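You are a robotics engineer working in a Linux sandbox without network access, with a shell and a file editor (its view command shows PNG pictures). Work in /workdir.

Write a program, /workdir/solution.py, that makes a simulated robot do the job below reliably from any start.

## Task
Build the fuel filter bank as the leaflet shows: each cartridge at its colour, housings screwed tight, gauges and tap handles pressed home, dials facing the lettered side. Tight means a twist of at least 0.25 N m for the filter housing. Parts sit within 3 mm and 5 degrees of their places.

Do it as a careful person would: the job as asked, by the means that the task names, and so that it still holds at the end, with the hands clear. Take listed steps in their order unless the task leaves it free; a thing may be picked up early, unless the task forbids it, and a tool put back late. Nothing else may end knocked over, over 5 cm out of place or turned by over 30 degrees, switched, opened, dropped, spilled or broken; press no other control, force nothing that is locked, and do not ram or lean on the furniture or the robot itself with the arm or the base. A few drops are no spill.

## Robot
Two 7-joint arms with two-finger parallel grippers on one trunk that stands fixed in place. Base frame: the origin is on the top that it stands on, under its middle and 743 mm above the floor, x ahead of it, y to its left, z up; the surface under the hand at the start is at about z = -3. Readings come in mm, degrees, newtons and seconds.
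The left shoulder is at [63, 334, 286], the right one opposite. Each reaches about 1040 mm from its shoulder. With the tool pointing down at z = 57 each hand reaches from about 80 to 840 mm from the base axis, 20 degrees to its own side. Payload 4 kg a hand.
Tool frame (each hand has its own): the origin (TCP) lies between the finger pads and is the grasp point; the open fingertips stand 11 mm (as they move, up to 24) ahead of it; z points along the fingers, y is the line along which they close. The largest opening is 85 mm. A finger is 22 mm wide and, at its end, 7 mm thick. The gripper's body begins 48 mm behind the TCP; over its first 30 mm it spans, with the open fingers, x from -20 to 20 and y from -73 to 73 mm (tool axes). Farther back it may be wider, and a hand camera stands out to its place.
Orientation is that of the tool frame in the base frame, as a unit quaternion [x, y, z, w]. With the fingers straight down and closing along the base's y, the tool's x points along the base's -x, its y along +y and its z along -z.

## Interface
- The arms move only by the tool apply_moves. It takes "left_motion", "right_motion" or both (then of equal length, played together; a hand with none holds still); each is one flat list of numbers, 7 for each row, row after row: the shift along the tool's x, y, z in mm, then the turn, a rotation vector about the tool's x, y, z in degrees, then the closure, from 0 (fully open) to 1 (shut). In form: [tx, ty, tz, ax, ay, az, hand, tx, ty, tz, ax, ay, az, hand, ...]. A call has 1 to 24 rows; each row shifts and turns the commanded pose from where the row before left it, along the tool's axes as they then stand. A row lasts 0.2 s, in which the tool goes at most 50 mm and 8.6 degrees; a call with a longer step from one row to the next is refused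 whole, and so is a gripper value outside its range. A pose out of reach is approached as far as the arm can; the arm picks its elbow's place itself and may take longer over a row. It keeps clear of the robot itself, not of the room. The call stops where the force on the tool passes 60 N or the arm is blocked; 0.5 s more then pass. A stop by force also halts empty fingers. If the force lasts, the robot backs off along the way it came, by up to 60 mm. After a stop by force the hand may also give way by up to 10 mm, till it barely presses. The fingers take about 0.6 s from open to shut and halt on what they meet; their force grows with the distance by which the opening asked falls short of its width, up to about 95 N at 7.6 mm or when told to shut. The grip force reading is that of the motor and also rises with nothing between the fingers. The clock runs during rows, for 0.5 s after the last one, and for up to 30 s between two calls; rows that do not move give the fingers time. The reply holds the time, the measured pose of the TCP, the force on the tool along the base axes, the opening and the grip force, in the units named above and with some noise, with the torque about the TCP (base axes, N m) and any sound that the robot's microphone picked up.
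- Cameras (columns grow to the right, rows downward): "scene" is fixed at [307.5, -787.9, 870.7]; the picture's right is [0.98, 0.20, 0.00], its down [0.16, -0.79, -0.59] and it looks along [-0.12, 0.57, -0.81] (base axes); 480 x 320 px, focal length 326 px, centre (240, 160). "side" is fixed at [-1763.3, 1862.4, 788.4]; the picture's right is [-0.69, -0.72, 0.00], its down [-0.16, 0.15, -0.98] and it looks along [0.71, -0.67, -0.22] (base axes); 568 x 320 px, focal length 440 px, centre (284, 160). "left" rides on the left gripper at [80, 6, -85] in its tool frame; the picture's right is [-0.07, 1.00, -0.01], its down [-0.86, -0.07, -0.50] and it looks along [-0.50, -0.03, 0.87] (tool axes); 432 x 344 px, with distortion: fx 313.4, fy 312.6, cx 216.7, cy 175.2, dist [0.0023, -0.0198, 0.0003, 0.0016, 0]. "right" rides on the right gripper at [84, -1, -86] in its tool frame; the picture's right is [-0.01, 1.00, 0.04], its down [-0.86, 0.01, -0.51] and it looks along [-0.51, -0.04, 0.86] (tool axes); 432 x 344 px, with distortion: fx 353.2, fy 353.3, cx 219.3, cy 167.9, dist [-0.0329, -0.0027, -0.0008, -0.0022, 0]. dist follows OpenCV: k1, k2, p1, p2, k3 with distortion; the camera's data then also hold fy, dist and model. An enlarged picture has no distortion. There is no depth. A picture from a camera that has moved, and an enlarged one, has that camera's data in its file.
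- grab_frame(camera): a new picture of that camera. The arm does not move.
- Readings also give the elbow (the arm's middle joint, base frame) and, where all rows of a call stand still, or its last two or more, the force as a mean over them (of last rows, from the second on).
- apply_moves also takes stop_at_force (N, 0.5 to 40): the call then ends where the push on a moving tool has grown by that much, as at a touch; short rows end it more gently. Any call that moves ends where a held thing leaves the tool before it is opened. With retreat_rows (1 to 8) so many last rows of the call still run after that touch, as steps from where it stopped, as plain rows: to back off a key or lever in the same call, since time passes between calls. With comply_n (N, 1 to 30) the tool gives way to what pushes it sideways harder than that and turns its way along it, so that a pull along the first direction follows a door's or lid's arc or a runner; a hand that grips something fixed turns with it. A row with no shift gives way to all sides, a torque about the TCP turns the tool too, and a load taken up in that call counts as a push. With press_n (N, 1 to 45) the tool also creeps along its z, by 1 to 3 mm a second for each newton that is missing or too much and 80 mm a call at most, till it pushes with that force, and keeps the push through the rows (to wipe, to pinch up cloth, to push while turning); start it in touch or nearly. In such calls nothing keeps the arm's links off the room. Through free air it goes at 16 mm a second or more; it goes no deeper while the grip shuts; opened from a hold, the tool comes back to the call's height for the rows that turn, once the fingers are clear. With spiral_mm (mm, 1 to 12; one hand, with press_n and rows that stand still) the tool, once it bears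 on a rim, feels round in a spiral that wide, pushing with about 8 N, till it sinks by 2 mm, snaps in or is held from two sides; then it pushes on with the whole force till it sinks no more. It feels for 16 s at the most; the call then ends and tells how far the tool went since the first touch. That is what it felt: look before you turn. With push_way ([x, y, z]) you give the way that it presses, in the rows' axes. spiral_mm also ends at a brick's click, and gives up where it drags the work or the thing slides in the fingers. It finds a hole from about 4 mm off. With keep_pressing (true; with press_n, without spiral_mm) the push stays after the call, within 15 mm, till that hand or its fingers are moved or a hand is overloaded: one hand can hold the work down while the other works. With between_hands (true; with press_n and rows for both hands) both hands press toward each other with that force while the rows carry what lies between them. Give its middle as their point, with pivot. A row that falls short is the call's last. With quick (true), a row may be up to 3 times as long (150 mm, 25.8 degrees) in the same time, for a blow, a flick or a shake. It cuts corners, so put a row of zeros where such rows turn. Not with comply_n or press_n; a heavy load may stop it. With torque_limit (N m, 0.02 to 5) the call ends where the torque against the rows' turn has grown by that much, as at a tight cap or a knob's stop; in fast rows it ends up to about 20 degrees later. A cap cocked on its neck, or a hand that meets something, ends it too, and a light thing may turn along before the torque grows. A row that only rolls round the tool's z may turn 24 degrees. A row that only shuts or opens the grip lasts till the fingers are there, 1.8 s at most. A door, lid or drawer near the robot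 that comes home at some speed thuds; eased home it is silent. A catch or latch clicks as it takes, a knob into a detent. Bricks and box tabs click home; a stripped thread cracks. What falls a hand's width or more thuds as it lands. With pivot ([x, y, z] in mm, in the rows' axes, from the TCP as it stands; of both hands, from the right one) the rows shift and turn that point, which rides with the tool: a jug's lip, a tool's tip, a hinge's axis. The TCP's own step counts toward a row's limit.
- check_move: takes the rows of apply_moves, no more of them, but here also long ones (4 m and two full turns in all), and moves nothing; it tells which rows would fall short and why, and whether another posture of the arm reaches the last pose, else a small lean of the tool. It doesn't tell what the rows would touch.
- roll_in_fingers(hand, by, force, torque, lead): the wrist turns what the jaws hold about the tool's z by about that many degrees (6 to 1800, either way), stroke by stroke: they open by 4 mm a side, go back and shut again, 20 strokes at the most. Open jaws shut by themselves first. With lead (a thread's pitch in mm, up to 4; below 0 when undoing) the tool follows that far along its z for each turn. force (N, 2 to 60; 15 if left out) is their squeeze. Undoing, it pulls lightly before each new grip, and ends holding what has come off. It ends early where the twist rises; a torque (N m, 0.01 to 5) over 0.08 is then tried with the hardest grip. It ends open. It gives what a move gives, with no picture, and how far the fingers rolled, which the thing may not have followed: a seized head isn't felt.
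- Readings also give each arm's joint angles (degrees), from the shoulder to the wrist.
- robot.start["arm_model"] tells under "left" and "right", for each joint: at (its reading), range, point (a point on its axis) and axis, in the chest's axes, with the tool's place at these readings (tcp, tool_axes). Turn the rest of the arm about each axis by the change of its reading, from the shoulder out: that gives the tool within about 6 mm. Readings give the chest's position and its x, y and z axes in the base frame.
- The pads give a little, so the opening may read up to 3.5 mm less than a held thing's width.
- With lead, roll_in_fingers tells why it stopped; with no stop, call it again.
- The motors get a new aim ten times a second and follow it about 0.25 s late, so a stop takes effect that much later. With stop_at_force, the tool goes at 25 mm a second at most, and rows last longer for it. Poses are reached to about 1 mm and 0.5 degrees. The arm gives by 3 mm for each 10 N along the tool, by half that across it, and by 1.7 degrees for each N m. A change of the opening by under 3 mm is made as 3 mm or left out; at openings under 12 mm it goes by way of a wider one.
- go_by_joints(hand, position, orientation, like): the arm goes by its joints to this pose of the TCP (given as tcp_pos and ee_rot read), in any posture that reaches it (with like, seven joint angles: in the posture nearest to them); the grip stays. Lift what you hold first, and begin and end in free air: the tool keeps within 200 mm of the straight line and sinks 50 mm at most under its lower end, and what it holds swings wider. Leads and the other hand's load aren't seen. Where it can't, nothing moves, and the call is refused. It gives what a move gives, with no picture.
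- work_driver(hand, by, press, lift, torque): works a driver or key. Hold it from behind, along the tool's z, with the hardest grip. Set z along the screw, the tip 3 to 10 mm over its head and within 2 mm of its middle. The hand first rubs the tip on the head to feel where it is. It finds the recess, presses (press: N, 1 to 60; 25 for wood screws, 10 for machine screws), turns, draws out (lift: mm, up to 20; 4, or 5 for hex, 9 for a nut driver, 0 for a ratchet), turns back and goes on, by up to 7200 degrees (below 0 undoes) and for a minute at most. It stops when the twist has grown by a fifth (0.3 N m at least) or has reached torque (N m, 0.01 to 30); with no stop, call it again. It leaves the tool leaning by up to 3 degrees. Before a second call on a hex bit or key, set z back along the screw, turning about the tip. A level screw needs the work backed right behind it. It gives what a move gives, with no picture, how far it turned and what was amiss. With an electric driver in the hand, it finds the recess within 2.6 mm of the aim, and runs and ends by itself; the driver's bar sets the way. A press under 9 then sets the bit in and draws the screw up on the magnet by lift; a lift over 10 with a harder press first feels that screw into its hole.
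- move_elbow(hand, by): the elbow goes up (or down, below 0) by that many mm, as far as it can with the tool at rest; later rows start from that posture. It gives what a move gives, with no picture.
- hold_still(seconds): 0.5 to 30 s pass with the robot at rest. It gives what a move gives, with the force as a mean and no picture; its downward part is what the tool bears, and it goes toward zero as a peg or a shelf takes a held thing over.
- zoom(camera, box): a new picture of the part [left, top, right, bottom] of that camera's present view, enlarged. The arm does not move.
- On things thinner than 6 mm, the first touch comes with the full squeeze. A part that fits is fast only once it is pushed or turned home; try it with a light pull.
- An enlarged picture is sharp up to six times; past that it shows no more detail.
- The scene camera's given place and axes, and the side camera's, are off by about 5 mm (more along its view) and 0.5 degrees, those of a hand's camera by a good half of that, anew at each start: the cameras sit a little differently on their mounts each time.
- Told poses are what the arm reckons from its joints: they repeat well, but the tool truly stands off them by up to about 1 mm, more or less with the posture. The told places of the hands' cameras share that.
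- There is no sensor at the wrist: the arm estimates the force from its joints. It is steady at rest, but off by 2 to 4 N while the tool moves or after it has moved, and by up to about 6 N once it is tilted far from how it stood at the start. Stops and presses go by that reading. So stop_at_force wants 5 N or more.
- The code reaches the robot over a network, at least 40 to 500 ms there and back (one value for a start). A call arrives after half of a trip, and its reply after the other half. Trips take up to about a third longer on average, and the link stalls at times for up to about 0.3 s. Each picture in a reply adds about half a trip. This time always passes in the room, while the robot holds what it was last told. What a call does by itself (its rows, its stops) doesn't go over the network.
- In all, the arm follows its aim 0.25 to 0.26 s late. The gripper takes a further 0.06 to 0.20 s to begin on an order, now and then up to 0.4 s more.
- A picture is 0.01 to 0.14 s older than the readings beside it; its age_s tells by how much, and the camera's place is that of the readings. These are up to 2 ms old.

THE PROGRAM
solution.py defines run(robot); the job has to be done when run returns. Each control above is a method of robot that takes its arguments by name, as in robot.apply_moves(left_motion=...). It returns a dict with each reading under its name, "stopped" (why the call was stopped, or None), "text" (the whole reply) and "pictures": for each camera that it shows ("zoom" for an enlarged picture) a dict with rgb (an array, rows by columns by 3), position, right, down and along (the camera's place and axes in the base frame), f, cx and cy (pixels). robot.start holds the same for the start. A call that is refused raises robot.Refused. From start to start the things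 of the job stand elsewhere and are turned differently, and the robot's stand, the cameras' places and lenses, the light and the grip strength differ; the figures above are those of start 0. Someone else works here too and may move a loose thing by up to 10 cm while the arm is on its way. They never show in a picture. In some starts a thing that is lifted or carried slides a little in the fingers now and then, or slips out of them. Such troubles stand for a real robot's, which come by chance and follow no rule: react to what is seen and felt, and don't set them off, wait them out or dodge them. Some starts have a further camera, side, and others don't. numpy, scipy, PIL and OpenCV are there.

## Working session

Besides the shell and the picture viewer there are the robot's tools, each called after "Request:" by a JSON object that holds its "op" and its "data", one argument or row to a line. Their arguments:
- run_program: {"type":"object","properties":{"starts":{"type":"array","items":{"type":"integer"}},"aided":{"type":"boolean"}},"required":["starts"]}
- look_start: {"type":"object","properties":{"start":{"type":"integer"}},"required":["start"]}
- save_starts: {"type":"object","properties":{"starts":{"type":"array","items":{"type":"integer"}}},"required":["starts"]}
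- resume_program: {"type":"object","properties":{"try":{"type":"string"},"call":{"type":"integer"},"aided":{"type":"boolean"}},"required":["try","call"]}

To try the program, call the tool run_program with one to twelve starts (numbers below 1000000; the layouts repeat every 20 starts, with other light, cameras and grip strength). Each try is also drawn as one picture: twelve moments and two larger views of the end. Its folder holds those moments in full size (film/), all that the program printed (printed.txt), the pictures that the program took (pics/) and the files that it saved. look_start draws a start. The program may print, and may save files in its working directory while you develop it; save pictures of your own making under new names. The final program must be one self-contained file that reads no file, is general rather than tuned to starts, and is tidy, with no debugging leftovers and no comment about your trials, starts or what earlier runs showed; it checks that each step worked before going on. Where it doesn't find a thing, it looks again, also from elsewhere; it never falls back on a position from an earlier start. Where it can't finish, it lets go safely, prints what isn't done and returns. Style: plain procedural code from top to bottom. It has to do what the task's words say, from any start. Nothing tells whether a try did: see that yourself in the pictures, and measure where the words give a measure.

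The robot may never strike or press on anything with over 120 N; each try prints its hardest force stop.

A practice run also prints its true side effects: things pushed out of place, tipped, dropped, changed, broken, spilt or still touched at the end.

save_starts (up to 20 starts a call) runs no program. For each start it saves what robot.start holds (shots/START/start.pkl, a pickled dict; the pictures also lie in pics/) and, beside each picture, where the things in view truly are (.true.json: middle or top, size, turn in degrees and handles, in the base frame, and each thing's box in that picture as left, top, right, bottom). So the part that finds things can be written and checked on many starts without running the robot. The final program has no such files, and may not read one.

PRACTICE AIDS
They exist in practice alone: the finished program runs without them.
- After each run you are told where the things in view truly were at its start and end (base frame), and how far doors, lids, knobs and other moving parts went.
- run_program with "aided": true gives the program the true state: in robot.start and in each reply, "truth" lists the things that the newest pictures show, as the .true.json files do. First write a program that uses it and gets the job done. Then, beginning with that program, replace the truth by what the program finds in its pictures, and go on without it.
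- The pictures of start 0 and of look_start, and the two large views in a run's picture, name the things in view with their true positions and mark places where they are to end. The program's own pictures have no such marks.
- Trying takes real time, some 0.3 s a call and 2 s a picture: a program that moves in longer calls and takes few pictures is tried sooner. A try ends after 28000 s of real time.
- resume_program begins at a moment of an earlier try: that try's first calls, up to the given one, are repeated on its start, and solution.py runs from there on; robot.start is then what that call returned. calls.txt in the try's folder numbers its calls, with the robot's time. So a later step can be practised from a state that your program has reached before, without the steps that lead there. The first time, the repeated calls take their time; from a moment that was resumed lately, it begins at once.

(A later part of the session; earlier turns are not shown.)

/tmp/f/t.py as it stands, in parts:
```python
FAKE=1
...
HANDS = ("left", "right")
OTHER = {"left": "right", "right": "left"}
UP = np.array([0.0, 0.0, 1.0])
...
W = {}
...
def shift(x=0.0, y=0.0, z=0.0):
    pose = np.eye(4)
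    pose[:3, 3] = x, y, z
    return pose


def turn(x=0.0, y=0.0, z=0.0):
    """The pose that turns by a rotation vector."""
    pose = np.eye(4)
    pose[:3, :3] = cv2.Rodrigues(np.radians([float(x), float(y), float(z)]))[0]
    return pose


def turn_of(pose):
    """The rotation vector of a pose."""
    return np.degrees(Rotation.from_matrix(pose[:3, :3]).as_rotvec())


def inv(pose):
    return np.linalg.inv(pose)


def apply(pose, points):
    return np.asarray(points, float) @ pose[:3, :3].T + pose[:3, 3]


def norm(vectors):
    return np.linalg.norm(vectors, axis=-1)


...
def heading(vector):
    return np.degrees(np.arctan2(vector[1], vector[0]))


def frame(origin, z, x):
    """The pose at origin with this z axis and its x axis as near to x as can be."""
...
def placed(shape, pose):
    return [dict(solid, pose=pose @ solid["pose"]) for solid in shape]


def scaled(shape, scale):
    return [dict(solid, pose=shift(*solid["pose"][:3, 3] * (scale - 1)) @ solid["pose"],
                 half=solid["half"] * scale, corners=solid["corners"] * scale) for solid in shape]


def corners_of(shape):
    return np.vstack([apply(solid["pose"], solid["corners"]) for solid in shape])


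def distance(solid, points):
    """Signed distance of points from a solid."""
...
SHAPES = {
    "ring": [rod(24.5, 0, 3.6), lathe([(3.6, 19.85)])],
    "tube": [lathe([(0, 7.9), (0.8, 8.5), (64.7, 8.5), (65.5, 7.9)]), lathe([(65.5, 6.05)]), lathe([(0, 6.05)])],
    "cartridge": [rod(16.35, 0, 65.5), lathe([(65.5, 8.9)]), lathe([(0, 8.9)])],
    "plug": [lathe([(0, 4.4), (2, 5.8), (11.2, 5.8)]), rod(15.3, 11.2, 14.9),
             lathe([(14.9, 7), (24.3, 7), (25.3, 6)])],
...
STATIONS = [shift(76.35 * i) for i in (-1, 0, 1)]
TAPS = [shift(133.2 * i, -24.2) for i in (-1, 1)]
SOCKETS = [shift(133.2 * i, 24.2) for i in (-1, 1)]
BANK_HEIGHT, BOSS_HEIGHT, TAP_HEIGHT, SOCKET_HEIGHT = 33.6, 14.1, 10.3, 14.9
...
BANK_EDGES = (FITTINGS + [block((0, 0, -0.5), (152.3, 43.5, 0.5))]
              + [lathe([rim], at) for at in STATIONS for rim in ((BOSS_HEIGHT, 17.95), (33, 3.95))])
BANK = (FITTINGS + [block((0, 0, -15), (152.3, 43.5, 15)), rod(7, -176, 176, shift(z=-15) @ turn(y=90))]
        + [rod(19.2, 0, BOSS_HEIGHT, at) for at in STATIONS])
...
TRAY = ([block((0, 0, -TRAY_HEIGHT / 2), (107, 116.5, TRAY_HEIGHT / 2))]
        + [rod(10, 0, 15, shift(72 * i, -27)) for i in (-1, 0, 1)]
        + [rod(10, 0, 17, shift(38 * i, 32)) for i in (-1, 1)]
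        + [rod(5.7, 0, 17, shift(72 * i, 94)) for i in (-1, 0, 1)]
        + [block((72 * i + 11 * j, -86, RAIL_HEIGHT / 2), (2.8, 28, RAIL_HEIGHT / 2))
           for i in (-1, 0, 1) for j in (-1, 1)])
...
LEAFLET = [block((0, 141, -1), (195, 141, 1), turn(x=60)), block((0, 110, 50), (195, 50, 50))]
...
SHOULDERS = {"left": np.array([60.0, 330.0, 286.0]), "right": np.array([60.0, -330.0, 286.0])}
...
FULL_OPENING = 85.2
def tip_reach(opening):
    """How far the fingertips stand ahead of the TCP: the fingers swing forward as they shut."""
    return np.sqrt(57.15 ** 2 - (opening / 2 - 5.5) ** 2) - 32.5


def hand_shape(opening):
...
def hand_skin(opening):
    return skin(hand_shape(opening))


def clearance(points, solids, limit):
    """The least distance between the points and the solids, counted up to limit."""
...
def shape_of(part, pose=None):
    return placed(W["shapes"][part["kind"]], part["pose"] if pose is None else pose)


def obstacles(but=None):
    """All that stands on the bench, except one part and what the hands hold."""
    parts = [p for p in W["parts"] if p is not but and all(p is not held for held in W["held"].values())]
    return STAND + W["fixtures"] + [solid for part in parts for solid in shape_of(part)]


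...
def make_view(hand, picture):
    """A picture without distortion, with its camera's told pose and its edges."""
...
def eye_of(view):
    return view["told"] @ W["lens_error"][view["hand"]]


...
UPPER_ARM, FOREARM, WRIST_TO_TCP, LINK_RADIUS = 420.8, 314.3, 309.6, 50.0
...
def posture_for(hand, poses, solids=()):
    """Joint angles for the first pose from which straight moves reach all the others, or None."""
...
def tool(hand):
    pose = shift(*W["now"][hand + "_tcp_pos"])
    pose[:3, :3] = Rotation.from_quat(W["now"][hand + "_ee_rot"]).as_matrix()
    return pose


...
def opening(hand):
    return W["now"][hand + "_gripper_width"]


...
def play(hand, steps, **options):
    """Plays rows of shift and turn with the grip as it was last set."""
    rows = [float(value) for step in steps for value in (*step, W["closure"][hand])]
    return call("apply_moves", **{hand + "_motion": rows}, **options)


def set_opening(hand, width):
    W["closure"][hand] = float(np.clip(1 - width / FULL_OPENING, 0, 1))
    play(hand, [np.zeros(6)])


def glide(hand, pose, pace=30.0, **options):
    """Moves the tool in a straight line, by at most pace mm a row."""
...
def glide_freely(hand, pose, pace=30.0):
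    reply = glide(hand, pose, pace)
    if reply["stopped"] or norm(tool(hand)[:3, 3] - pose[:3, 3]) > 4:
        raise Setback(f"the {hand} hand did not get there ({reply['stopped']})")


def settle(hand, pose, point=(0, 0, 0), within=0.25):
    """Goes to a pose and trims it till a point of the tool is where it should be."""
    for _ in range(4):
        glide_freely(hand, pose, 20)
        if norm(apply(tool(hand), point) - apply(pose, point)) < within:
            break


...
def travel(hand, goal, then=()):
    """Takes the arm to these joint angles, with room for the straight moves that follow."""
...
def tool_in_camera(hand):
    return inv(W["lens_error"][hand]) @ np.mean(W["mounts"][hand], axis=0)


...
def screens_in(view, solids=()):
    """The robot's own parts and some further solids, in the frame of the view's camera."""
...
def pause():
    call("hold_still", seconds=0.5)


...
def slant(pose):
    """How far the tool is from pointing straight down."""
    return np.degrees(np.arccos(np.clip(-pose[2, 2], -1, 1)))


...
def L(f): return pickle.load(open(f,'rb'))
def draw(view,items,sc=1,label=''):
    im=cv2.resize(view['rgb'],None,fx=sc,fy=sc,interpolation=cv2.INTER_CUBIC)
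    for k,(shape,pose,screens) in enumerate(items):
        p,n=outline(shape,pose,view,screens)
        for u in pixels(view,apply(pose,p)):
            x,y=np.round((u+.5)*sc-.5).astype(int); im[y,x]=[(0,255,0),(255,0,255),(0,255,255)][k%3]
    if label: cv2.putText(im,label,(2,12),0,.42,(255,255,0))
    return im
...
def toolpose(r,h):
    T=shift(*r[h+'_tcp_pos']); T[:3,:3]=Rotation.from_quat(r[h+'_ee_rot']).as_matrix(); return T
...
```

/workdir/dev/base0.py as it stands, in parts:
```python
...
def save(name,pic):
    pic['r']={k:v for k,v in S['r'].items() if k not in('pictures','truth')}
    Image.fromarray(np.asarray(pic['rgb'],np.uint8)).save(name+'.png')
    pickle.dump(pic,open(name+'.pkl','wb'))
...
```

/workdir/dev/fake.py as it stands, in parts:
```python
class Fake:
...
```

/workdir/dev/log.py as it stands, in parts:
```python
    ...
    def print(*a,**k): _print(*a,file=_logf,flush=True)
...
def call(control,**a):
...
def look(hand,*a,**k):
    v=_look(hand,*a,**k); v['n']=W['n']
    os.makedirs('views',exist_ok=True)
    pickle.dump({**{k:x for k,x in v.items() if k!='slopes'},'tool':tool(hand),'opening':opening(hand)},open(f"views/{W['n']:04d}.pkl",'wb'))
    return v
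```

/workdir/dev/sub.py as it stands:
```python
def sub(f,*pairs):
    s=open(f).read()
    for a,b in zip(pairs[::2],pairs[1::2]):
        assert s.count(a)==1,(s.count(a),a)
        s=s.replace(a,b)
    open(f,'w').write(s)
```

```bash
cd /workdir; cat > src/p5_plan.py <<'EOF'
# ---------------------------------------------------------------- choosing how to hold a part

# How each kind is held while it is fitted: the height of the grip on the part, the width there, and how far
# the fingertips reach below that height.
TOP_HOLDS = {"ring": (1.8, 49.0, 3.3), "tube": (54.5, 17.0, 11), "cartridge": (55.5, 32.7, 10),
             "plug": (20.3, 14.0, 4.2), "housing": (85.0, 47.5, 11), "handle": (17.0, 15.0, 8),
             "gauge": (44.0, 17.8, 9)}

# Holds that leave the top free for the other hand: height, width, turns about the part's axis (None for any),
# and angles between the hand and that axis.
ACROSS, FROM_BELOW = (90, 105, 75, 120, 60, 135), (180, 165, 150)
SIDE_HOLDS = {
    "ring": [],
    "tube": [(20, 17.0, None, ACROSS)],
    "cartridge": [(20, 32.7, None, ACROSS)],
    "plug": [(10, 30.6, None, ACROSS), (5, 11.6, None, FROM_BELOW)],
    "housing": [(42, 47.0, None, ACROSS), (22, 47.0, None, ACROSS), (13, 47.5, None, FROM_BELOW)],
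    "handle": [(17, 42.4, (90, 270), ACROSS + FROM_BELOW), (1, 15.0, (90, 270), (90,))],
    "gauge": [(41, 38.9, (90, 270), ACROSS), (10.5, 15.8, None, (90,))],
}

# The turns about its axis that make no difference to a fitted part.
SEAT_TURNS = {"handle": (0, 180), "gauge": (0,)}
ANY_TURN = tuple(range(0, 360, 15))

APPROACH, LIFT = 60.0, 100.0


def make_hold(height, width, spin, tilt, depth, slack):
    """A hold: the tool's pose in the part's frame, the width held, and the opening with which the hand comes."""
    width *= W["scale"]
    pose = shift(z=height * W["scale"]) @ turn(z=spin) @ turn(y=180 + tilt) @ shift(z=depth - tip_reach(width))
    return {"pose": pose, "width": width, "open": min(width + slack, FULL_OPENING), "tilt": tilt, "spin": spin}


def depth_for(drop, tilt):
    """How far leaning fingers go past a point when their rounded corners end so far below it."""
    return (drop - 4.6 - 6.3 * abs(np.sin(np.radians(tilt)))) / np.cos(np.radians(tilt)) + 4.6


def top_holds(kind, slack, drop=None):
    height, width, usual = TOP_HOLDS[kind]
    drop = usual * W["scale"] if drop is None else drop
    return [dict(make_hold(height, width, spin, tilt, depth_for(drop, tilt), slack), top=True)
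            for tilt in (0, 12, -12, 24, -24, 36, -36) for spin in ((0, 180) if kind in SEAT_TURNS else ANY_TURN)]


def side_holds(kind, slack, pose):
    holds = []
    for rank, (height, width, spins, tilts) in enumerate(SIDE_HOLDS[kind]):
        lowest = corners_of(placed(W["shapes"][kind], pose))[:, 2].min()
        drop = min(apply(pose, (0, 0, height * W["scale"]))[2] - lowest - 2.2, 13)
        for spin, tilt, side in itertools.product(spins or ANY_TURN, tilts, (1, -1)):
            lean = slant(pose @ turn(z=spin) @ turn(y=180 + side * tilt))
            if lean < 50:
                hold = make_hold(height, width, spin, side * tilt, depth_for(drop, lean), slack)
                holds.append(dict(hold, top=False, rank=rank))
    return holds


def hand_clearance(pose, hold, solids, limit=9.0):
    """The room round a hand that comes to this pose, shuts on the hold and rises."""
    wide, shut = hand_skin(round(hold["open"])), hand_skin(round(hold["width"]))
    for points in ([apply(pose, shut)] + [apply(pose @ shift(z=-back), wide) for back in (0, 20, 40, APPROACH)]
                   + [apply(shift(z=up) @ pose, shut) for up in (30, 65, LIFT)]):
        limit = clearance(points, solids, limit)
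        if limit < 0:
            break
    return limit


def seat_plan(hand, part, hold):
    """The cheapest way for this hand to fit the part with this hold, or None."""
    kind, seat = part["kind"], part["seat"]
    solids = obstacles(but=part)
    points = hand_skin(round(hold["width"] + 12))
    options = []
    for spin in SEAT_TURNS.get(kind, ANY_TURN):
        pose = seat["pose"] @ turn(z=spin) @ hold["pose"]
        outward = pose[:3, 3] - WRIST_TO_TCP * pose[:3, 2] - SHOULDERS[hand]
        twist = abs((heading(pose[:3, 0]) - heading(outward) + 180) % 360 - 180)
        along_bank = abs(pose[:3, 0] @ W["bank"][:3, 0]) if kind not in SEAT_TURNS else 0
        options.append((0.1 * twist + 25 * along_bank + 0.2 * max(0, 300 - norm(outward)), spin, pose))
    for cost, spin, pose in sorted(options, key=lambda option: option[0]):
        if clearance(apply(shift(z=4) @ pose, points), solids, 2) < 1.5:
            continue
        angles = posture_for(hand, [shift(z=seat["mouth"] + 35) @ pose, pose])
        if angles is not None:
            return {"cost": cost + 2.5 * abs(hold["tilt"]), "goal": seat["pose"] @ turn(z=spin), "angles": angles}
    return None


def meeting_places(giver, part, hold, taken):
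    """Poses of the part at which the hands could meet, each from its own side; low over free bench comes first."""
    ways = {giver: hold["pose"][:3, 2], OTHER[giver]: taken["pose"][:3, 2]}
    sideways = ways["right"] - ways["left"]
    downward = ways["right"] + ways["left"] - 0.01 * hold["pose"][:3, 0]
    centred = inv(frame(taken["pose"][:3, 3], sideways, downward))
    solids, places = obstacles(but=part), []
    for x, y in itertools.product((250, 330, 410), (0, -90, 90)):
        crowding = 80 - clearance(np.array([[x, y, W["bench"] + 30]]), solids, 80)
        for z, spin, lean in itertools.product((130, 200, 280), (0, -25, 25), (0, 30)):
            pose = shift(x, y, z) @ turn(z=spin) @ turn(y=-lean) @ frame((0, 0, 0), (0, 1, 0), -UP) @ centred
            places.append((crowding + 0.4 * z + abs(spin) + lean + 0.1 * abs(y) + 0.1 * abs(x - 380), pose))
    return [pose for _, pose in sorted(places, key=lambda place: place[0])]


def handover_plan(giver, part, hold):
    """How the other hand can take the part by its top from this hold and fit it, or None."""
    taker, solids = OTHER[giver], obstacles(but=part)
    giving = placed(hand_shape(hold["width"]), hold["pose"])
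    options = []
    for taken in top_holds(part["kind"], 16):
        if abs(taken["tilt"]) <= 12 and taken["spin"] % 30 == hold["spin"] % 30 or part["kind"] in SEAT_TURNS:
            points = apply(taken["pose"], hand_skin(round(taken["open"])))
            gap = clearance(points, giving, 15)
            facing = taken["pose"][:3, 0] @ hold["pose"][:3, 2]
            if gap > 3:
                options.append((2.5 * abs(taken["tilt"]) - 3 * gap + 10 * abs(facing), taken))
    for cost, taken in sorted(options, key=lambda option: option[0])[:10]:
        fitting = seat_plan(taker, part, taken)
        if not fitting:
            continue
        for place in meeting_places(giver, part, hold, taken)[:60]:
            ways = {giver: [place @ hold["pose"] @ shift(z=-back) for back in (0, APPROACH)],
                    taker: [place @ taken["pose"] @ shift(z=-back) for back in (APPROACH, 0)]}
            points = np.vstack([apply(pose, hand_skin(60)) for poses in ways.values() for pose in poses])
            if clearance(points, solids, 30) < 30 or points[:, 2].min() < W["bench"] + 40:
                continue
            angles = {hand: posture_for(hand, poses) for hand, poses in ways.items()}
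            if all(a is not None for a in angles.values()):
                return {"cost": 130 + cost + fitting["cost"], "hold": taken, "angles": angles}
    return None


def equal_poses(part):
    """The part's pose, and that with its ends swapped where they are alike; x lies level where any turn will do."""
    poses = [part["pose"]]
    if part["kind"] in ("ring", "tube", "cartridge"):
        poses.append(part["pose"] @ shift(z=corners_of(W["shapes"][part["kind"]])[:, 2].max()) @ turn(x=180))
    if part["kind"] not in SEAT_TURNS:
        poses = [frame(p[:3, 3], p[:3, 2], np.cross(UP, p[:3, 2]) + (1e-4, 0, 0)) for p in poses]
    return poses


def pick_plan(part):
    """The cheapest hand and hold with which the part can be picked up and brought to its seat, or None."""
    kind, solids, options = part["kind"], obstacles(but=part), []
    foot = corners_of(shape_of(part))[:, 2].min()
    beside = [s for s in solids if corners_of([s])[:, 2].max() > foot + 1.5]
    floor = floor_under(part["pose"][:3, 3])
    drop = min(3.3, foot - floor + 1.3) if kind == "ring" else None
    for pose, slack in itertools.product(equal_poses(part), (16, 7)):
        for hold in top_holds(kind, slack, drop) + side_holds(kind, slack, pose):
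            lean = slant(pose @ hold["pose"])
            cost = lean + (16 - slack) + (0 if hold["top"] else 20 * hold["rank"])
            if lean < 50:
                options.append((cost + (2.5 * abs(hold["tilt"]) if hold["top"] else 85), cost, pose, hold))
    best, onward = None, {}
    for least, cost, pose, hold in sorted(options, key=lambda option: option[0]):
        if best and least > best["cost"] - 10:
            break
        at = pose @ hold["pose"]
        gap = hand_clearance(at, hold, beside)
        squeeze = 5 * (9 - gap) + 15 * sum(norm(turn_of(inv(at) @ tried)) < 20 for tried in part["tried"])
        if gap < 1 or best and least + squeeze > best["cost"] - 10:
            continue
        points = apply(at, hand_skin(round(hold["width"])))
        if points[:, 2].min() < floor or clearance(points, solids, 1) < 0:
            continue
        for hand in HANDS:
            angles = posture_for(hand, [at @ shift(z=-APPROACH), at, shift(z=LIFT) @ at])
            if angles is None:
                continue
            key = (hand, hold["top"], hold.get("rank"), hold["tilt"], hold["spin"] if kind in SEAT_TURNS else 0)
            if key not in onward:
                onward[key] = (seat_plan if hold["top"] else handover_plan)(hand, part, hold)
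            if onward[key]:
                following = onward[key]["angles"] if hold["top"] else onward[key]["angles"][hand]
                total = cost + squeeze + onward[key]["cost"] + 0.08 * np.abs(angles - following).max()
                if not best or total < best["cost"]:
                    best = {"cost": total, "hand": hand, "hold": hold, "pose": pose, "angles": angles}
    return best


def floor_under(point):
    """The height of the bench, the tray or the bank under a point."""
    tops = [corners_of([s])[:, 2].max() for s in W["fixtures"] if s["half"][:2].min() > 30 and s["pose"][2, 2] > 0.99
            and distance(s, np.r_[point[:2], s["pose"][2, 3]]) < 0]
    return max([W["bench"]] + tops)


EOF
cat > src/p6_hand.py <<'EOF'
# ---------------------------------------------------------------- measuring

FINE = (8, 5, 3, 2, 2)


def six(values):
    return shift(*values[:3]) @ turn(*values[3:6])


def nudge(pose, values, about):
    """The pose, shifted and turned about a point by six values in the outer frame's axes."""
    return shift(*about) @ six(values) @ shift(*-np.asarray(about)) @ pose


def middle_of(part):
    corners = corners_of(W["shapes"][part["kind"]])
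    return apply(part["pose"], (0, 0, corners[:, 2].max() / 2))


def refine(part, views, spread, reaches):
    """The pose that fits the views best, starting from the part's, and how well it fits the last of them."""
    centre, others = middle_of(part), obstacles(but=part)
    others = [s for s in others if corners_of([s])[:, 2].max() > centre[2] - 1]
    terms = [(W["shapes"][part["kind"]], view,
              lambda values, eye=inv(eye_of(view)): eye @ nudge(part["pose"], values, centre),
              screens_in(view, others)) for view in views]
    values, shares = fit(terms, spread, reaches)
    note("refine", terms, values, shares)
    return nudge(part["pose"], values, centre), shares[-1]


def measure_in_hand(hand, view, spread=(1.0, 0.3, 2.0, 0.7, 2.0, 0.7)):
    part = W["held"][hand]
    pads = (0, 0, tip_reach(opening(hand)) - 10)
    term = (W["shapes"][part["kind"]], view,
            lambda values: tool_in_camera(hand) @ nudge(part["in_hand"], values, pads),
            placed(view["fingers"], tool_in_camera(hand)))
    values, shares = fit([term], spread, (16, 12) + FINE)
    note("in hand", [term], values, shares)
    part["in_hand"] = nudge(part["in_hand"], values, pads)
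    return shares[0]


# ---------------------------------------------------------------- picking up and handing over

SQUEEZE = {"ring": 1.5, "tube": 3, "cartridge": 2.5, "plug": 4, "housing": 4, "handle": 8, "gauge": 8}


def grip(hand, part, hold):
    set_opening(hand, hold["width"] - SQUEEZE[part["kind"]])
    part["in_hand"] = inv(tool(hand)) @ part["pose"]
    part["in_hand"][1, 3] = inv(hold["pose"])[1, 3]
    W["held"][hand] = part


def pick_up(part, plan):
    hand, hold = plan["hand"], plan["hold"]
    part["pose"] = plan["pose"]
    set_opening(hand, FULL_OPENING)
    travel(hand, plan["angles"], [part["pose"] @ hold["pose"]])
    pause()
    views = [look(hand, corners_of(shape_of(part)))]
    level = 0.3 if hold["top"] else 3
    spin = 4 if part["kind"] in SEAT_TURNS or not hold["top"] else 0.01
    part["pose"], share = refine(part, views, (3, 3, 0.7, level, level, spin), (20, 12) + FINE)
    set_opening(hand, hold["open"])
    glide_freely(hand, part["pose"] @ hold["pose"] @ shift(z=-25))
    settle(hand, part["pose"] @ hold["pose"])
    grip(hand, part, hold)
    glide_freely(hand, shift(z=LIFT) @ tool(hand), 20)


def hand_over(giver, part, hold):
    taker = OTHER[giver]
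    plan = handover_plan(giver, part, hold)
    taken = plan["hold"]
    travel(giver, plan["angles"][giver])
    set_opening(taker, FULL_OPENING)
    travel(taker, plan["angles"][taker])
    pause()
    corners = corners_of(shape_of(part, tool(giver) @ part["in_hand"]))
    measure_in_hand(giver, look(giver, corners), (1.5, 0.5, 1.5, 2, 3, 2))
    part["pose"] = tool(giver) @ part["in_hand"]
    view = look(taker, corners)
    view["arms"] = placed(hand_shape(opening(giver)), tool(giver))
    part["pose"], share = refine(part, [view], (1, 1, 1, 1, 1, 1), (16, 12) + FINE)
    set_opening(taker, taken["open"])
    glide_freely(taker, part["pose"] @ taken["pose"] @ shift(z=-30))
    settle(taker, part["pose"] @ taken["pose"])
    grip(taker, part, taken)
    W["held"][giver] = None
    set_opening(giver, hold["width"] + 16)
    glide_freely(giver, tool(giver) @ shift(z=-APPROACH))
    return taker, taken


def bring_over_seat(hand, part, hold):
    plan = seat_plan(hand, part, hold)
    mouth = part["seat"]["mouth"]
    travel(hand, plan["angles"], [plan["goal"] @ hold["pose"]])
    glide_freely(hand, shift(z=mouth + 12) @ plan["goal"] @ inv(part["in_hand"]))
    pause()
    corners = np.vstack([corners_of(shape_of(part, pose)) for pose in (tool(hand) @ part["in_hand"], plan["goal"])])
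    view = look(hand, corners)
    measure_in_hand(hand, view)
    fitted = [s for p in W["parts"] if p["done"] for s in shape_of(p)]
    term = (placed(scaled(BANK_EDGES, W["scale"]), W["bank"]) + fitted, view,
            lambda values: tool_in_camera(hand) @ inv(tool(hand)) @ shift(*values),
            screens_in(view, shape_of(part, tool(hand) @ part["in_hand"])))
    values, shares = fit([term], (0.7, 0.7, 0.3), FINE)
    note("seat", [term], values, shares)
    return shift(*values) @ plan["goal"]


def seats():
    scale, bank = W["scale"], W["bank"]

    def seat(kind, at, height, mouth, colour=None):
        return {"kind": kind, "colour": colour, "mouth": (mouth - height) * scale,
                "pose": bank @ shift(*at[:2, 3] * scale, height * scale)}

    top = BOSS_HEIGHT + 65.5
    return [[seat("ring", at, 0, 33) for at in STATIONS],
            [seat("tube", at, BOSS_HEIGHT, 33) for at in STATIONS],
            [seat("cartridge", at, BOSS_HEIGHT, top, colour) for at, colour in zip(STATIONS, W["labels"])],
            [seat("plug", at, top - 11.2, top) for at in STATIONS],
            [seat("housing", at, 3.6, top + 14.1) for at in STATIONS],
            [seat("handle", at, TAP_HEIGHT, 22.8, colour) for at, colour in zip(TAPS, ("red", "green"))],
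            [seat("gauge", at, SOCKET_HEIGHT - 13.1, SOCKET_HEIGHT) for at in SOCKETS]]


EOF
cat >> dev/log.py <<'EOF'
def note(what,terms,values,shares):
    print('  FIT',what,np.round(values,2),np.round(shares,2))
    os.makedirs('fits',exist_ok=True); W['nf']=W.get('nf',0)+1
    s,v,wh,sc=terms[-1]
    Image.fromarray(draw(v,[(s,wh(values),sc)],1,f"{W['n']} {what} {shares[-1]:.2f}")).save(f"fits/{W['n']:04d}_{W['nf']%1000:03d}_{what.replace(' ','')}.png")
def checkpoint(name):
    pickle.dump({k:v for k,v in W.items() if k not in('robot','now')},open(f'ck_{name}.pkl','wb')); print('CHECKPOINT',name,'call',W['n'])
def truth(kind=''):
    r=call('grab_frame',camera='scene')
    for t in r.get('truth',[]):
        if kind in t['name']: print('  TRUE',t['name'],t['centre'],apply(inv(W['bank']),t['centre']),t['yaw'],t['tilt'],t['foot_top_z'])
EOF
cat > dev/seed0.py <<'EOF'
def seed0(robot):
    st=L('/workdir/shots/0/start.pkl')
    W.update(robot=robot,now=robot.start,bench=-2.6,held={h:None for h in HANDS},closure={h:0. for h in HANDS},lens_error=L('/workdir/dev/lens0.pkl'),shapes=SHAPES,scale=1.,labels=['yellow','red','blue'])
    robot.start={**st,**robot.start,'pictures':st['pictures']}
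    R='/workdir/runs/006_start0/'
    W['mounts']={h:[inv(make_view(h,p)['told'])@toolpose(p['r'],h) for p in [L(R+f'{h}{k}_f.pkl') for k in range(5)]] for h in HANDS}
    W['bank']=shift(270.5,-37.5,31)@turn(z=-85)@shift(4.09,.91,.2)@turn(z=.15)
    W['fixtures']=placed(BANK,W['bank'])+placed(TRAY,shift(289,-401,6.7)@turn(z=-89.5))+placed(LEAFLET,shift(530,-50,-2.6)@turn(z=-84))
    P=[]
    def add(k,pose,c=None): P.append(dict(kind=k,colour=c,pose=pose,done=False,tried=[]))
    Z=-2.6
    for x,y in[(206,-330),(207,-399),(202,-475)]: add('ring',shift(x,y,14.5))
    for x,y in[(360,-326),(395,-404),(371,-479)]: add('tube',shift(x,y,6.7))
    for x,y,c in[(388,305,'yellow'),(301,187,'red'),(429,239,'blue')]: add('cartridge',shift(x,y,Z),c)
    for x,y in[(220,-141),(475,-514),(360,-161)]: add('plug',shift(x,y,Z))
    for x,y,a in[(410,153,-70),(556,261,138)]:
        d=turn(z=a)[:3,0]; add('housing',frame(np.array([x,y,21])+49.3*d,-d,UP))
    add('housing',shift(308,428,Z))
    add('handle',frame([360.4,249.4,4.8],[-8,10.8,0],[12.1,9.2,0]),'green')
    add('gauge',frame([304.6,-297.2,16.2],[.035,-1,0],[-1,0,0]))
    W['parts']=P
EOF
cat > dev/e1.py <<'EOF'
def run(robot):
    seed0(robot); S=seats(); P=W['parts']
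    for part,seat in [(P[0],S[0][2]),(P[3],S[1][2]),(P[8],S[2][2]),(P[9],S[3][2]),(P[12],S[4][2]),(P[15],S[5][1]),(P[16],S[6][1])]:
        part['seat']=seat; t=time.process_time(); plan=pick_plan(part); hand,hold=plan['hand'],plan['hold']; k=part['kind']
        print('PART',k,hand,plan['cost'],{a:b for a,b in hold.items() if a!='pose'},time.process_time()-t)
        pick_up(part,plan)
        if not hold['top']: hand,hold=hand_over(hand,part,hold)
        goal=bring_over_seat(hand,part,hold)@inv(part['in_hand']); m=seat['mouth'] if k not in('ring','housing') else 14.1-3.6*(k=='housing')
        print('goal',goal[:3,3],'mouth',m)
        W['x']=(hand,hold,goal,m); checkpoint(k)
        foot=part['in_hand'][:3,3]
        if k=='housing': settle(hand,shift(z=seat['mouth']+3)@goal,foot)
        settle(hand,shift(z=m+3)@goal,foot)
        r=glide(hand,shift(z=m-6)@goal,1.2,stop_at_force=8)
        if not r['stopped']: r=glide(hand,shift(z=2 if k=='ring' else -1)@goal,3,stop_at_force=8)
        print('left',tool(hand)[:3,3]-goal[:3,3])
        if k!='ring':
            if tool(hand)[2,3]-goal[2,3]>m-4 and k!='housing': play(hand,[np.zeros(6)]*5,press_n=12,spiral_mm=3); print('left',tool(hand)[:3,3]-goal[:3,3])
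            for f in ((10,25,45) if k in('handle','gauge') else (8,) if k=='housing' else (10,20)):
                play(hand,[np.zeros(6)]*8,press_n=f); print('left',tool(hand)[:3,3]-goal[:3,3])
        measure_in_hand(hand,look(hand,corners_of(shape_of(part,tool(hand)@part['in_hand'])),15))
        if k=='housing':
            truth(k); checkpoint('screw')
            call('roll_in_fingers',hand=hand,by=1440,force=20,torque=.35,lead=2); print('left',tool(hand)[:3,3]-goal[:3,3])
        set_opening(hand,hold['width']+12); W['held'][hand]=None; part['pose']=seat['pose']; part['done']=True
        glide_freely(hand,tool(hand)@shift(z=-50)); pause()
        refine(part,[look(hand,corners_of(shape_of(part)),15)],(.5,.5,3,1,1,2),FINE); truth(k); checkpoint(k+'_done')
EOF
cat > dev/mk.sh <<'EOF'
#!/bin/bash
# mk.sh exp.py [fake]: builds solution.py from src + dev add-ons + experiment
cd /workdir
if [ "$2" = fake ]; then mkdir -p /tmp/f; (echo FAKE=1; cat src/p*.py dev/dbg.py dev/log.py dev/fake.py dev/seed0.py $1; echo 'run(Fake(0))') > /tmp/f/t.py; cd /tmp/f; python3 t.py
else cat src/p*.py dev/dbg.py dev/log.py dev/seed0.py $1 > solution.py; fi
EOF
chmod +x dev/mk.sh; cat >> dev/fake.py <<'EOF'
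    def roll_in_fingers(s,**k): return dict(s.r)
def fit(terms,spread,reaches,guess=None): return np.zeros(len(spread)),[1.]*len(terms)
EOF
dev/mk.sh dev/e1.py fake 2>&1 | grep -v '^   #\|FIT\|^left\|CHECK' | tail -30
```

```text
PART ring left 20.797022516723118 {'width': 49.0, 'open': 65.0, 'tilt': 0, 'spin': 150, 'top': True} 0.17504261599999993
goal [ 278.52 -117.55   51.1 ] mouth 14.1
PART tube right 9.242008169743412 {'width': 17.0, 'open': 33.0, 'tilt': 0, 'spin': 75, 'top': True} 0.140608509
goal [ 278.62 -117.54  113.4 ] mouth 18.9
PART cartridge right 10.286954020944133 {'width': 32.7, 'open': 48.7, 'tilt': 0, 'spin': 120, 'top': True} 0.7181822600000003
goal [ 278.7  -117.53  114.4 ] mouth 65.5
PART plug right 31.532699994068054 {'width': 14.0, 'open': 30.0, 'tilt': 0, 'spin': 180, 'top': True} 0.25478255699999997
goal [ 278.62 -117.54  140.3 ] mouth 11.200000000000003
PART housing left 95.50924781990543 {'width': 47.0, 'open': 63.0, 'tilt': -90, 'spin': 270, 'top': False, 'rank': 0} 0.35285187299999965
goal [ 278.62 -117.54  130.45] mouth 10.5
Traceback (most recent call last):
  File "/tmp/f/t.py", line 1190, in <module>
    run(Fake(0))
    ~~~^^^^^^^^^
  File "/tmp/f/t.py", line 1166, in run
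    part['seat']=seat; t=time.process_time(); plan=pick_plan(part); hand,hold=plan['hand'],plan['hold']; k=part['kind']
                                                                              ~~~~^^^^^^^^
TypeError: 'NoneType' object is not subscriptable
```

```bash
cd /workdir; cat > dev/e2.py <<'EOF'
def run(robot):
    seed0(robot); S=seats(); P=W['parts']
    P[12]['pose']=S[4][2]['pose']
    for part,seat in [(P[15],S[5][1]),(P[16],S[6][1])]:
        part['seat']=seat; k=part['kind']
        for h in side_holds(k,16,part['pose']):
            giving = placed(hand_shape(h["width"]), h["pose"])
            at=part['pose']@h['pose']
            print(k,h['rank'],h['spin'],h['tilt'],[round(clearance(apply(t['pose'],hand_skin(round(t['open']))),giving,15),1) for t in top_holds(k,16)[:2]],round(hand_clearance(at,h,obstacles(part)),1),round(apply(at,hand_skin(round(h['width'])))[:,2].min(),1))
        print([(seat_plan(hd,part,t) or {}).get('cost') for hd in HANDS for t in top_holds(k,16)[:2]])
EOF
dev/mk.sh dev/e2.py fake 2>&1 | sed 's/np.float64//g' | tail -40
```

```text
handle 0 90 -75 [(1.7), (1.7)] -11.8 -1.0
handle 0 90 -120 [(10.2), (10.2)] -3.7 -1.0
handle 0 90 -60 [(-8.3), (-8.3)] -13.8 -1.0
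handle 0 90 -135 [(10.2), (10.2)] -9.3 -1.1
handle 0 270 90 [(10.2), (10.2)] -11.1 -0.6
handle 0 270 105 [(10.2), (10.2)] -13.7 -1.0
handle 0 270 75 [(1.7), (1.7)] -11.8 -1.0
handle 0 270 120 [(10.2), (10.2)] -3.7 -1.0
handle 0 270 60 [(-8.3), (-8.3)] -13.8 -1.0
handle 0 270 135 [(10.2), (10.2)] -9.3 -1.1
handle 1 90 -90 [(-1.0), (-1.0)] -2.9 -0.5
handle 1 270 90 [(-1.0), (-1.0)] -2.9 -0.5
[(1.6366516349168592), (1.6366516349168592), (11.642699570786558), (11.642699570786558)]
gauge 0 90 -90 [(8.4), (8.4)] -3.8 9.6
gauge 0 90 -105 [(8.4), (8.4)] -3.1 9.2
gauge 0 90 -75 [(-0.1), (-0.1)] -5.6 9.2
gauge 0 90 -120 [(8.4), (8.4)] -5.3 9.1
gauge 0 90 -60 [(-6.5), (-6.5)] 0.4 9.1
gauge 0 90 -135 [(8.4), (8.4)] -5.0 9.0
gauge 0 270 90 [(8.4), (8.4)] -3.8 9.6
gauge 0 270 105 [(8.4), (8.4)] -3.1 9.2
gauge 0 270 75 [(-0.0), (-0.1)] -5.6 9.2
gauge 0 270 120 [(8.4), (8.4)] -5.3 9.1
gauge 0 270 60 [(-6.5), (-6.5)] 0.4 9.1
gauge 0 270 135 [(8.4), (8.4)] -5.0 9.0
gauge 1 45 -90 [(14.6), (14.6)] -7.3 4.9
gauge 1 60 -90 [(12.1), (12.1)] -7.7 6.0
gauge 1 75 -90 [(11.3), (11.3)] -7.3 7.6
gauge 1 90 -90 [(9.7), (9.7)] -2.2 9.6
gauge 1 105 -90 [(11.3), (11.3)] -0.3 7.6
gauge 1 120 -90 [(12.1), (12.1)] -1.0 6.0
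gauge 1 135 -90 [(14.6), (14.6)] -49.6 4.9
gauge 1 225 90 [(14.6), (14.6)] -7.3 4.9
gauge 1 240 90 [(12.1), (12.1)] -7.7 6.0
gauge 1 255 90 [(11.3), (11.3)] -7.3 7.6
gauge 1 270 90 [(9.7), (9.7)] -2.2 9.6
gauge 1 285 90 [(11.3), (11.3)] -0.3 7.6
gauge 1 300 90 [(12.1), (12.1)] -1.0 6.0
gauge 1 315 90 [(14.6), (14.6)] -49.6 4.9
[(15.887520420811285), (2.112479579188715), (6.262781051495233), (11.737218948504768)]
```

```bash
cd /workdir; python3 - <<'EOF'
exec(open('dev/sub.py').read())
sub('dev/e1.py',"[(P[0],S[0][2]),(P[3],S[1][2]),(P[8],S[2][2]),(P[9],S[3][2]),(P[12],S[4][2]),(P[15],S[5][1]),(P[16],S[6][1])]","[(P[i],S[i//3][i%3]) for i in range(15)]+[(P[15],S[5][1]),(P[16],S[6][1])]")
EOF
dev/mk.sh dev/e1.py fake 2>&1 | grep -v '^   #\|FIT\|^left\|CHECK\|^goal' | tail -8; dev/mk.sh dev/e1.py
```

```text
PART plug left 32.50072000876776 {'width': 14.0, 'open': 30.0, 'tilt': 0, 'spin': 180, 'top': True} 0.2784825839999989
PART plug right 11.065690624563434 {'width': 14.0, 'open': 30.0, 'tilt': 0, 'spin': 180, 'top': True} 0.34924011900000096
PART plug right 5.536508757028327 {'width': 14.0, 'open': 30.0, 'tilt': 0, 'spin': 150, 'top': True} 0.21444128500000126
PART housing left 97.15701907830532 {'width': 47.0, 'open': 63.0, 'tilt': -90, 'spin': 270, 'top': False, 'rank': 0} 0.3408880830000012
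PART housing left 97.66009438937576 {'width': 47.0, 'open': 63.0, 'tilt': 90, 'spin': 90, 'top': False, 'rank': 0} 0.20786485
PART housing left 13.757486502646293 {'width': 47.5, 'open': 63.5, 'tilt': 0, 'spin': 300, 'top': True} 0.37446456799999694
PART handle right 107.67056476965142 {'width': 42.4, 'open': 58.4, 'tilt': 90, 'spin': 270, 'top': False, 'rank': 0} 0.3448907329999997
PART gauge left 137.7516030946015 {'width': 15.8, 'open': 31.8, 'tilt': -90, 'spin': 90, 'top': False, 'rank': 1} 0.5620961919999985
```

Request:
{"op": "run_program", "data": {
  "starts": [0],
  "aided": true
}}

```text
start 0: the program crashed; ended at 401 s after 300 calls; force stops 0; side effects: none; picture: runs/008_start0/film.png
truly, at the start (base frame, mm): seal ring middle [206.0, -330.0, 16.0], turned 70.0 degrees; core tube middle [360.0, -326.0, 39.0], turned -168.0 degrees; coarse cartridge middle [388.0, 305.0, 30.0], turned 51.0 degrees; end plug middle [220.0, -141.0, 10.0], turned -14.0 degrees; seal ring middle [207.0, -399.0, 16.0], turned 102.0 degrees; core tube middle [395.0, -404.0, 39.0], turned 104.0 degrees; medium cartridge middle [301.0, 187.0, 30.0], turned -146.0 degrees; end plug middle [475.0, -514.0, 10.0], turned 169.0 degrees; seal ring middle [202.0, -475.0, 16.0], turned 94.0 degrees; core tube middle [371.0, -479.0, 39.0], turned -7.0 degrees; fine cartridge middle [429.0, 239.0, 30.0], turned 20.0 degrees; end plug middle [360.0, -161.0, 10.0], turned -41.0 degrees; filter housing middle [308.0, 428.0, 47.0], turned -115.0 degrees; filter housing middle [556.0, 261.0, 21.0], turned 138.0 degrees; filter housing middle [410.0, 153.0, 21.0], turned -70.0 degrees; pressure gauge middle [305.0, -328.0, 16.0], turned 2.0 degrees
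truly, at the end (base frame, mm): seal ring middle [204.0, -333.0, 16.0], turned 71.0 degrees; coarse cartridge middle [265.0, 34.0, 78.0], turned -31.0 degrees; end plug middle [265.0, 34.0, 118.0], turned -8.0 degrees; seal ring middle [204.0, -401.0, 16.0], turned 104.0 degrees; core tube middle [272.0, -41.0, 78.0], turned 113.0 degrees; medium cartridge middle [272.0, -41.0, 78.0], turned -103.0 degrees; end plug middle [475.0, -514.0, 10.0], turned 169.0 degrees; seal ring middle [202.0, -474.0, 16.0], turned 94.0 degrees; core tube middle [279.0, -117.0, 78.0], turned 134.0 degrees; fine cartridge middle [278.0, -118.0, 78.0], turned 77.0 degrees; end plug middle [360.0, -161.0, 10.0], turned -41.0 degrees; filter housing middle [308.0, 428.0, 47.0], turned -115.0 degrees; filter housing middle [556.0, 261.0, 21.0], turned 138.0 degrees; filter housing middle [410.0, 153.0, 21.0], turned -70.0 degrees; pressure gauge middle [304.0, -329.0, 16.0], turned 3.0 degrees; red tap handle middle [135.0, 136.0, 5.0], turned 124.0 degrees
Traceback (most recent call last):
  File "solution.py", line 1166, in run
    glide_freely(hand,tool(hand)@shift(z=-50)); pause()
    ~~~~~~~~~~~~^^^^^^^^^^^^^^^^^^^^^^^^^^^^^^
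  File "solution.py", line 566, in glide_freely
    raise Setback(f"the {hand} hand did not get there ({reply['stopped']})")
<run_path>.Setback: the left hand did not get there (None)
```

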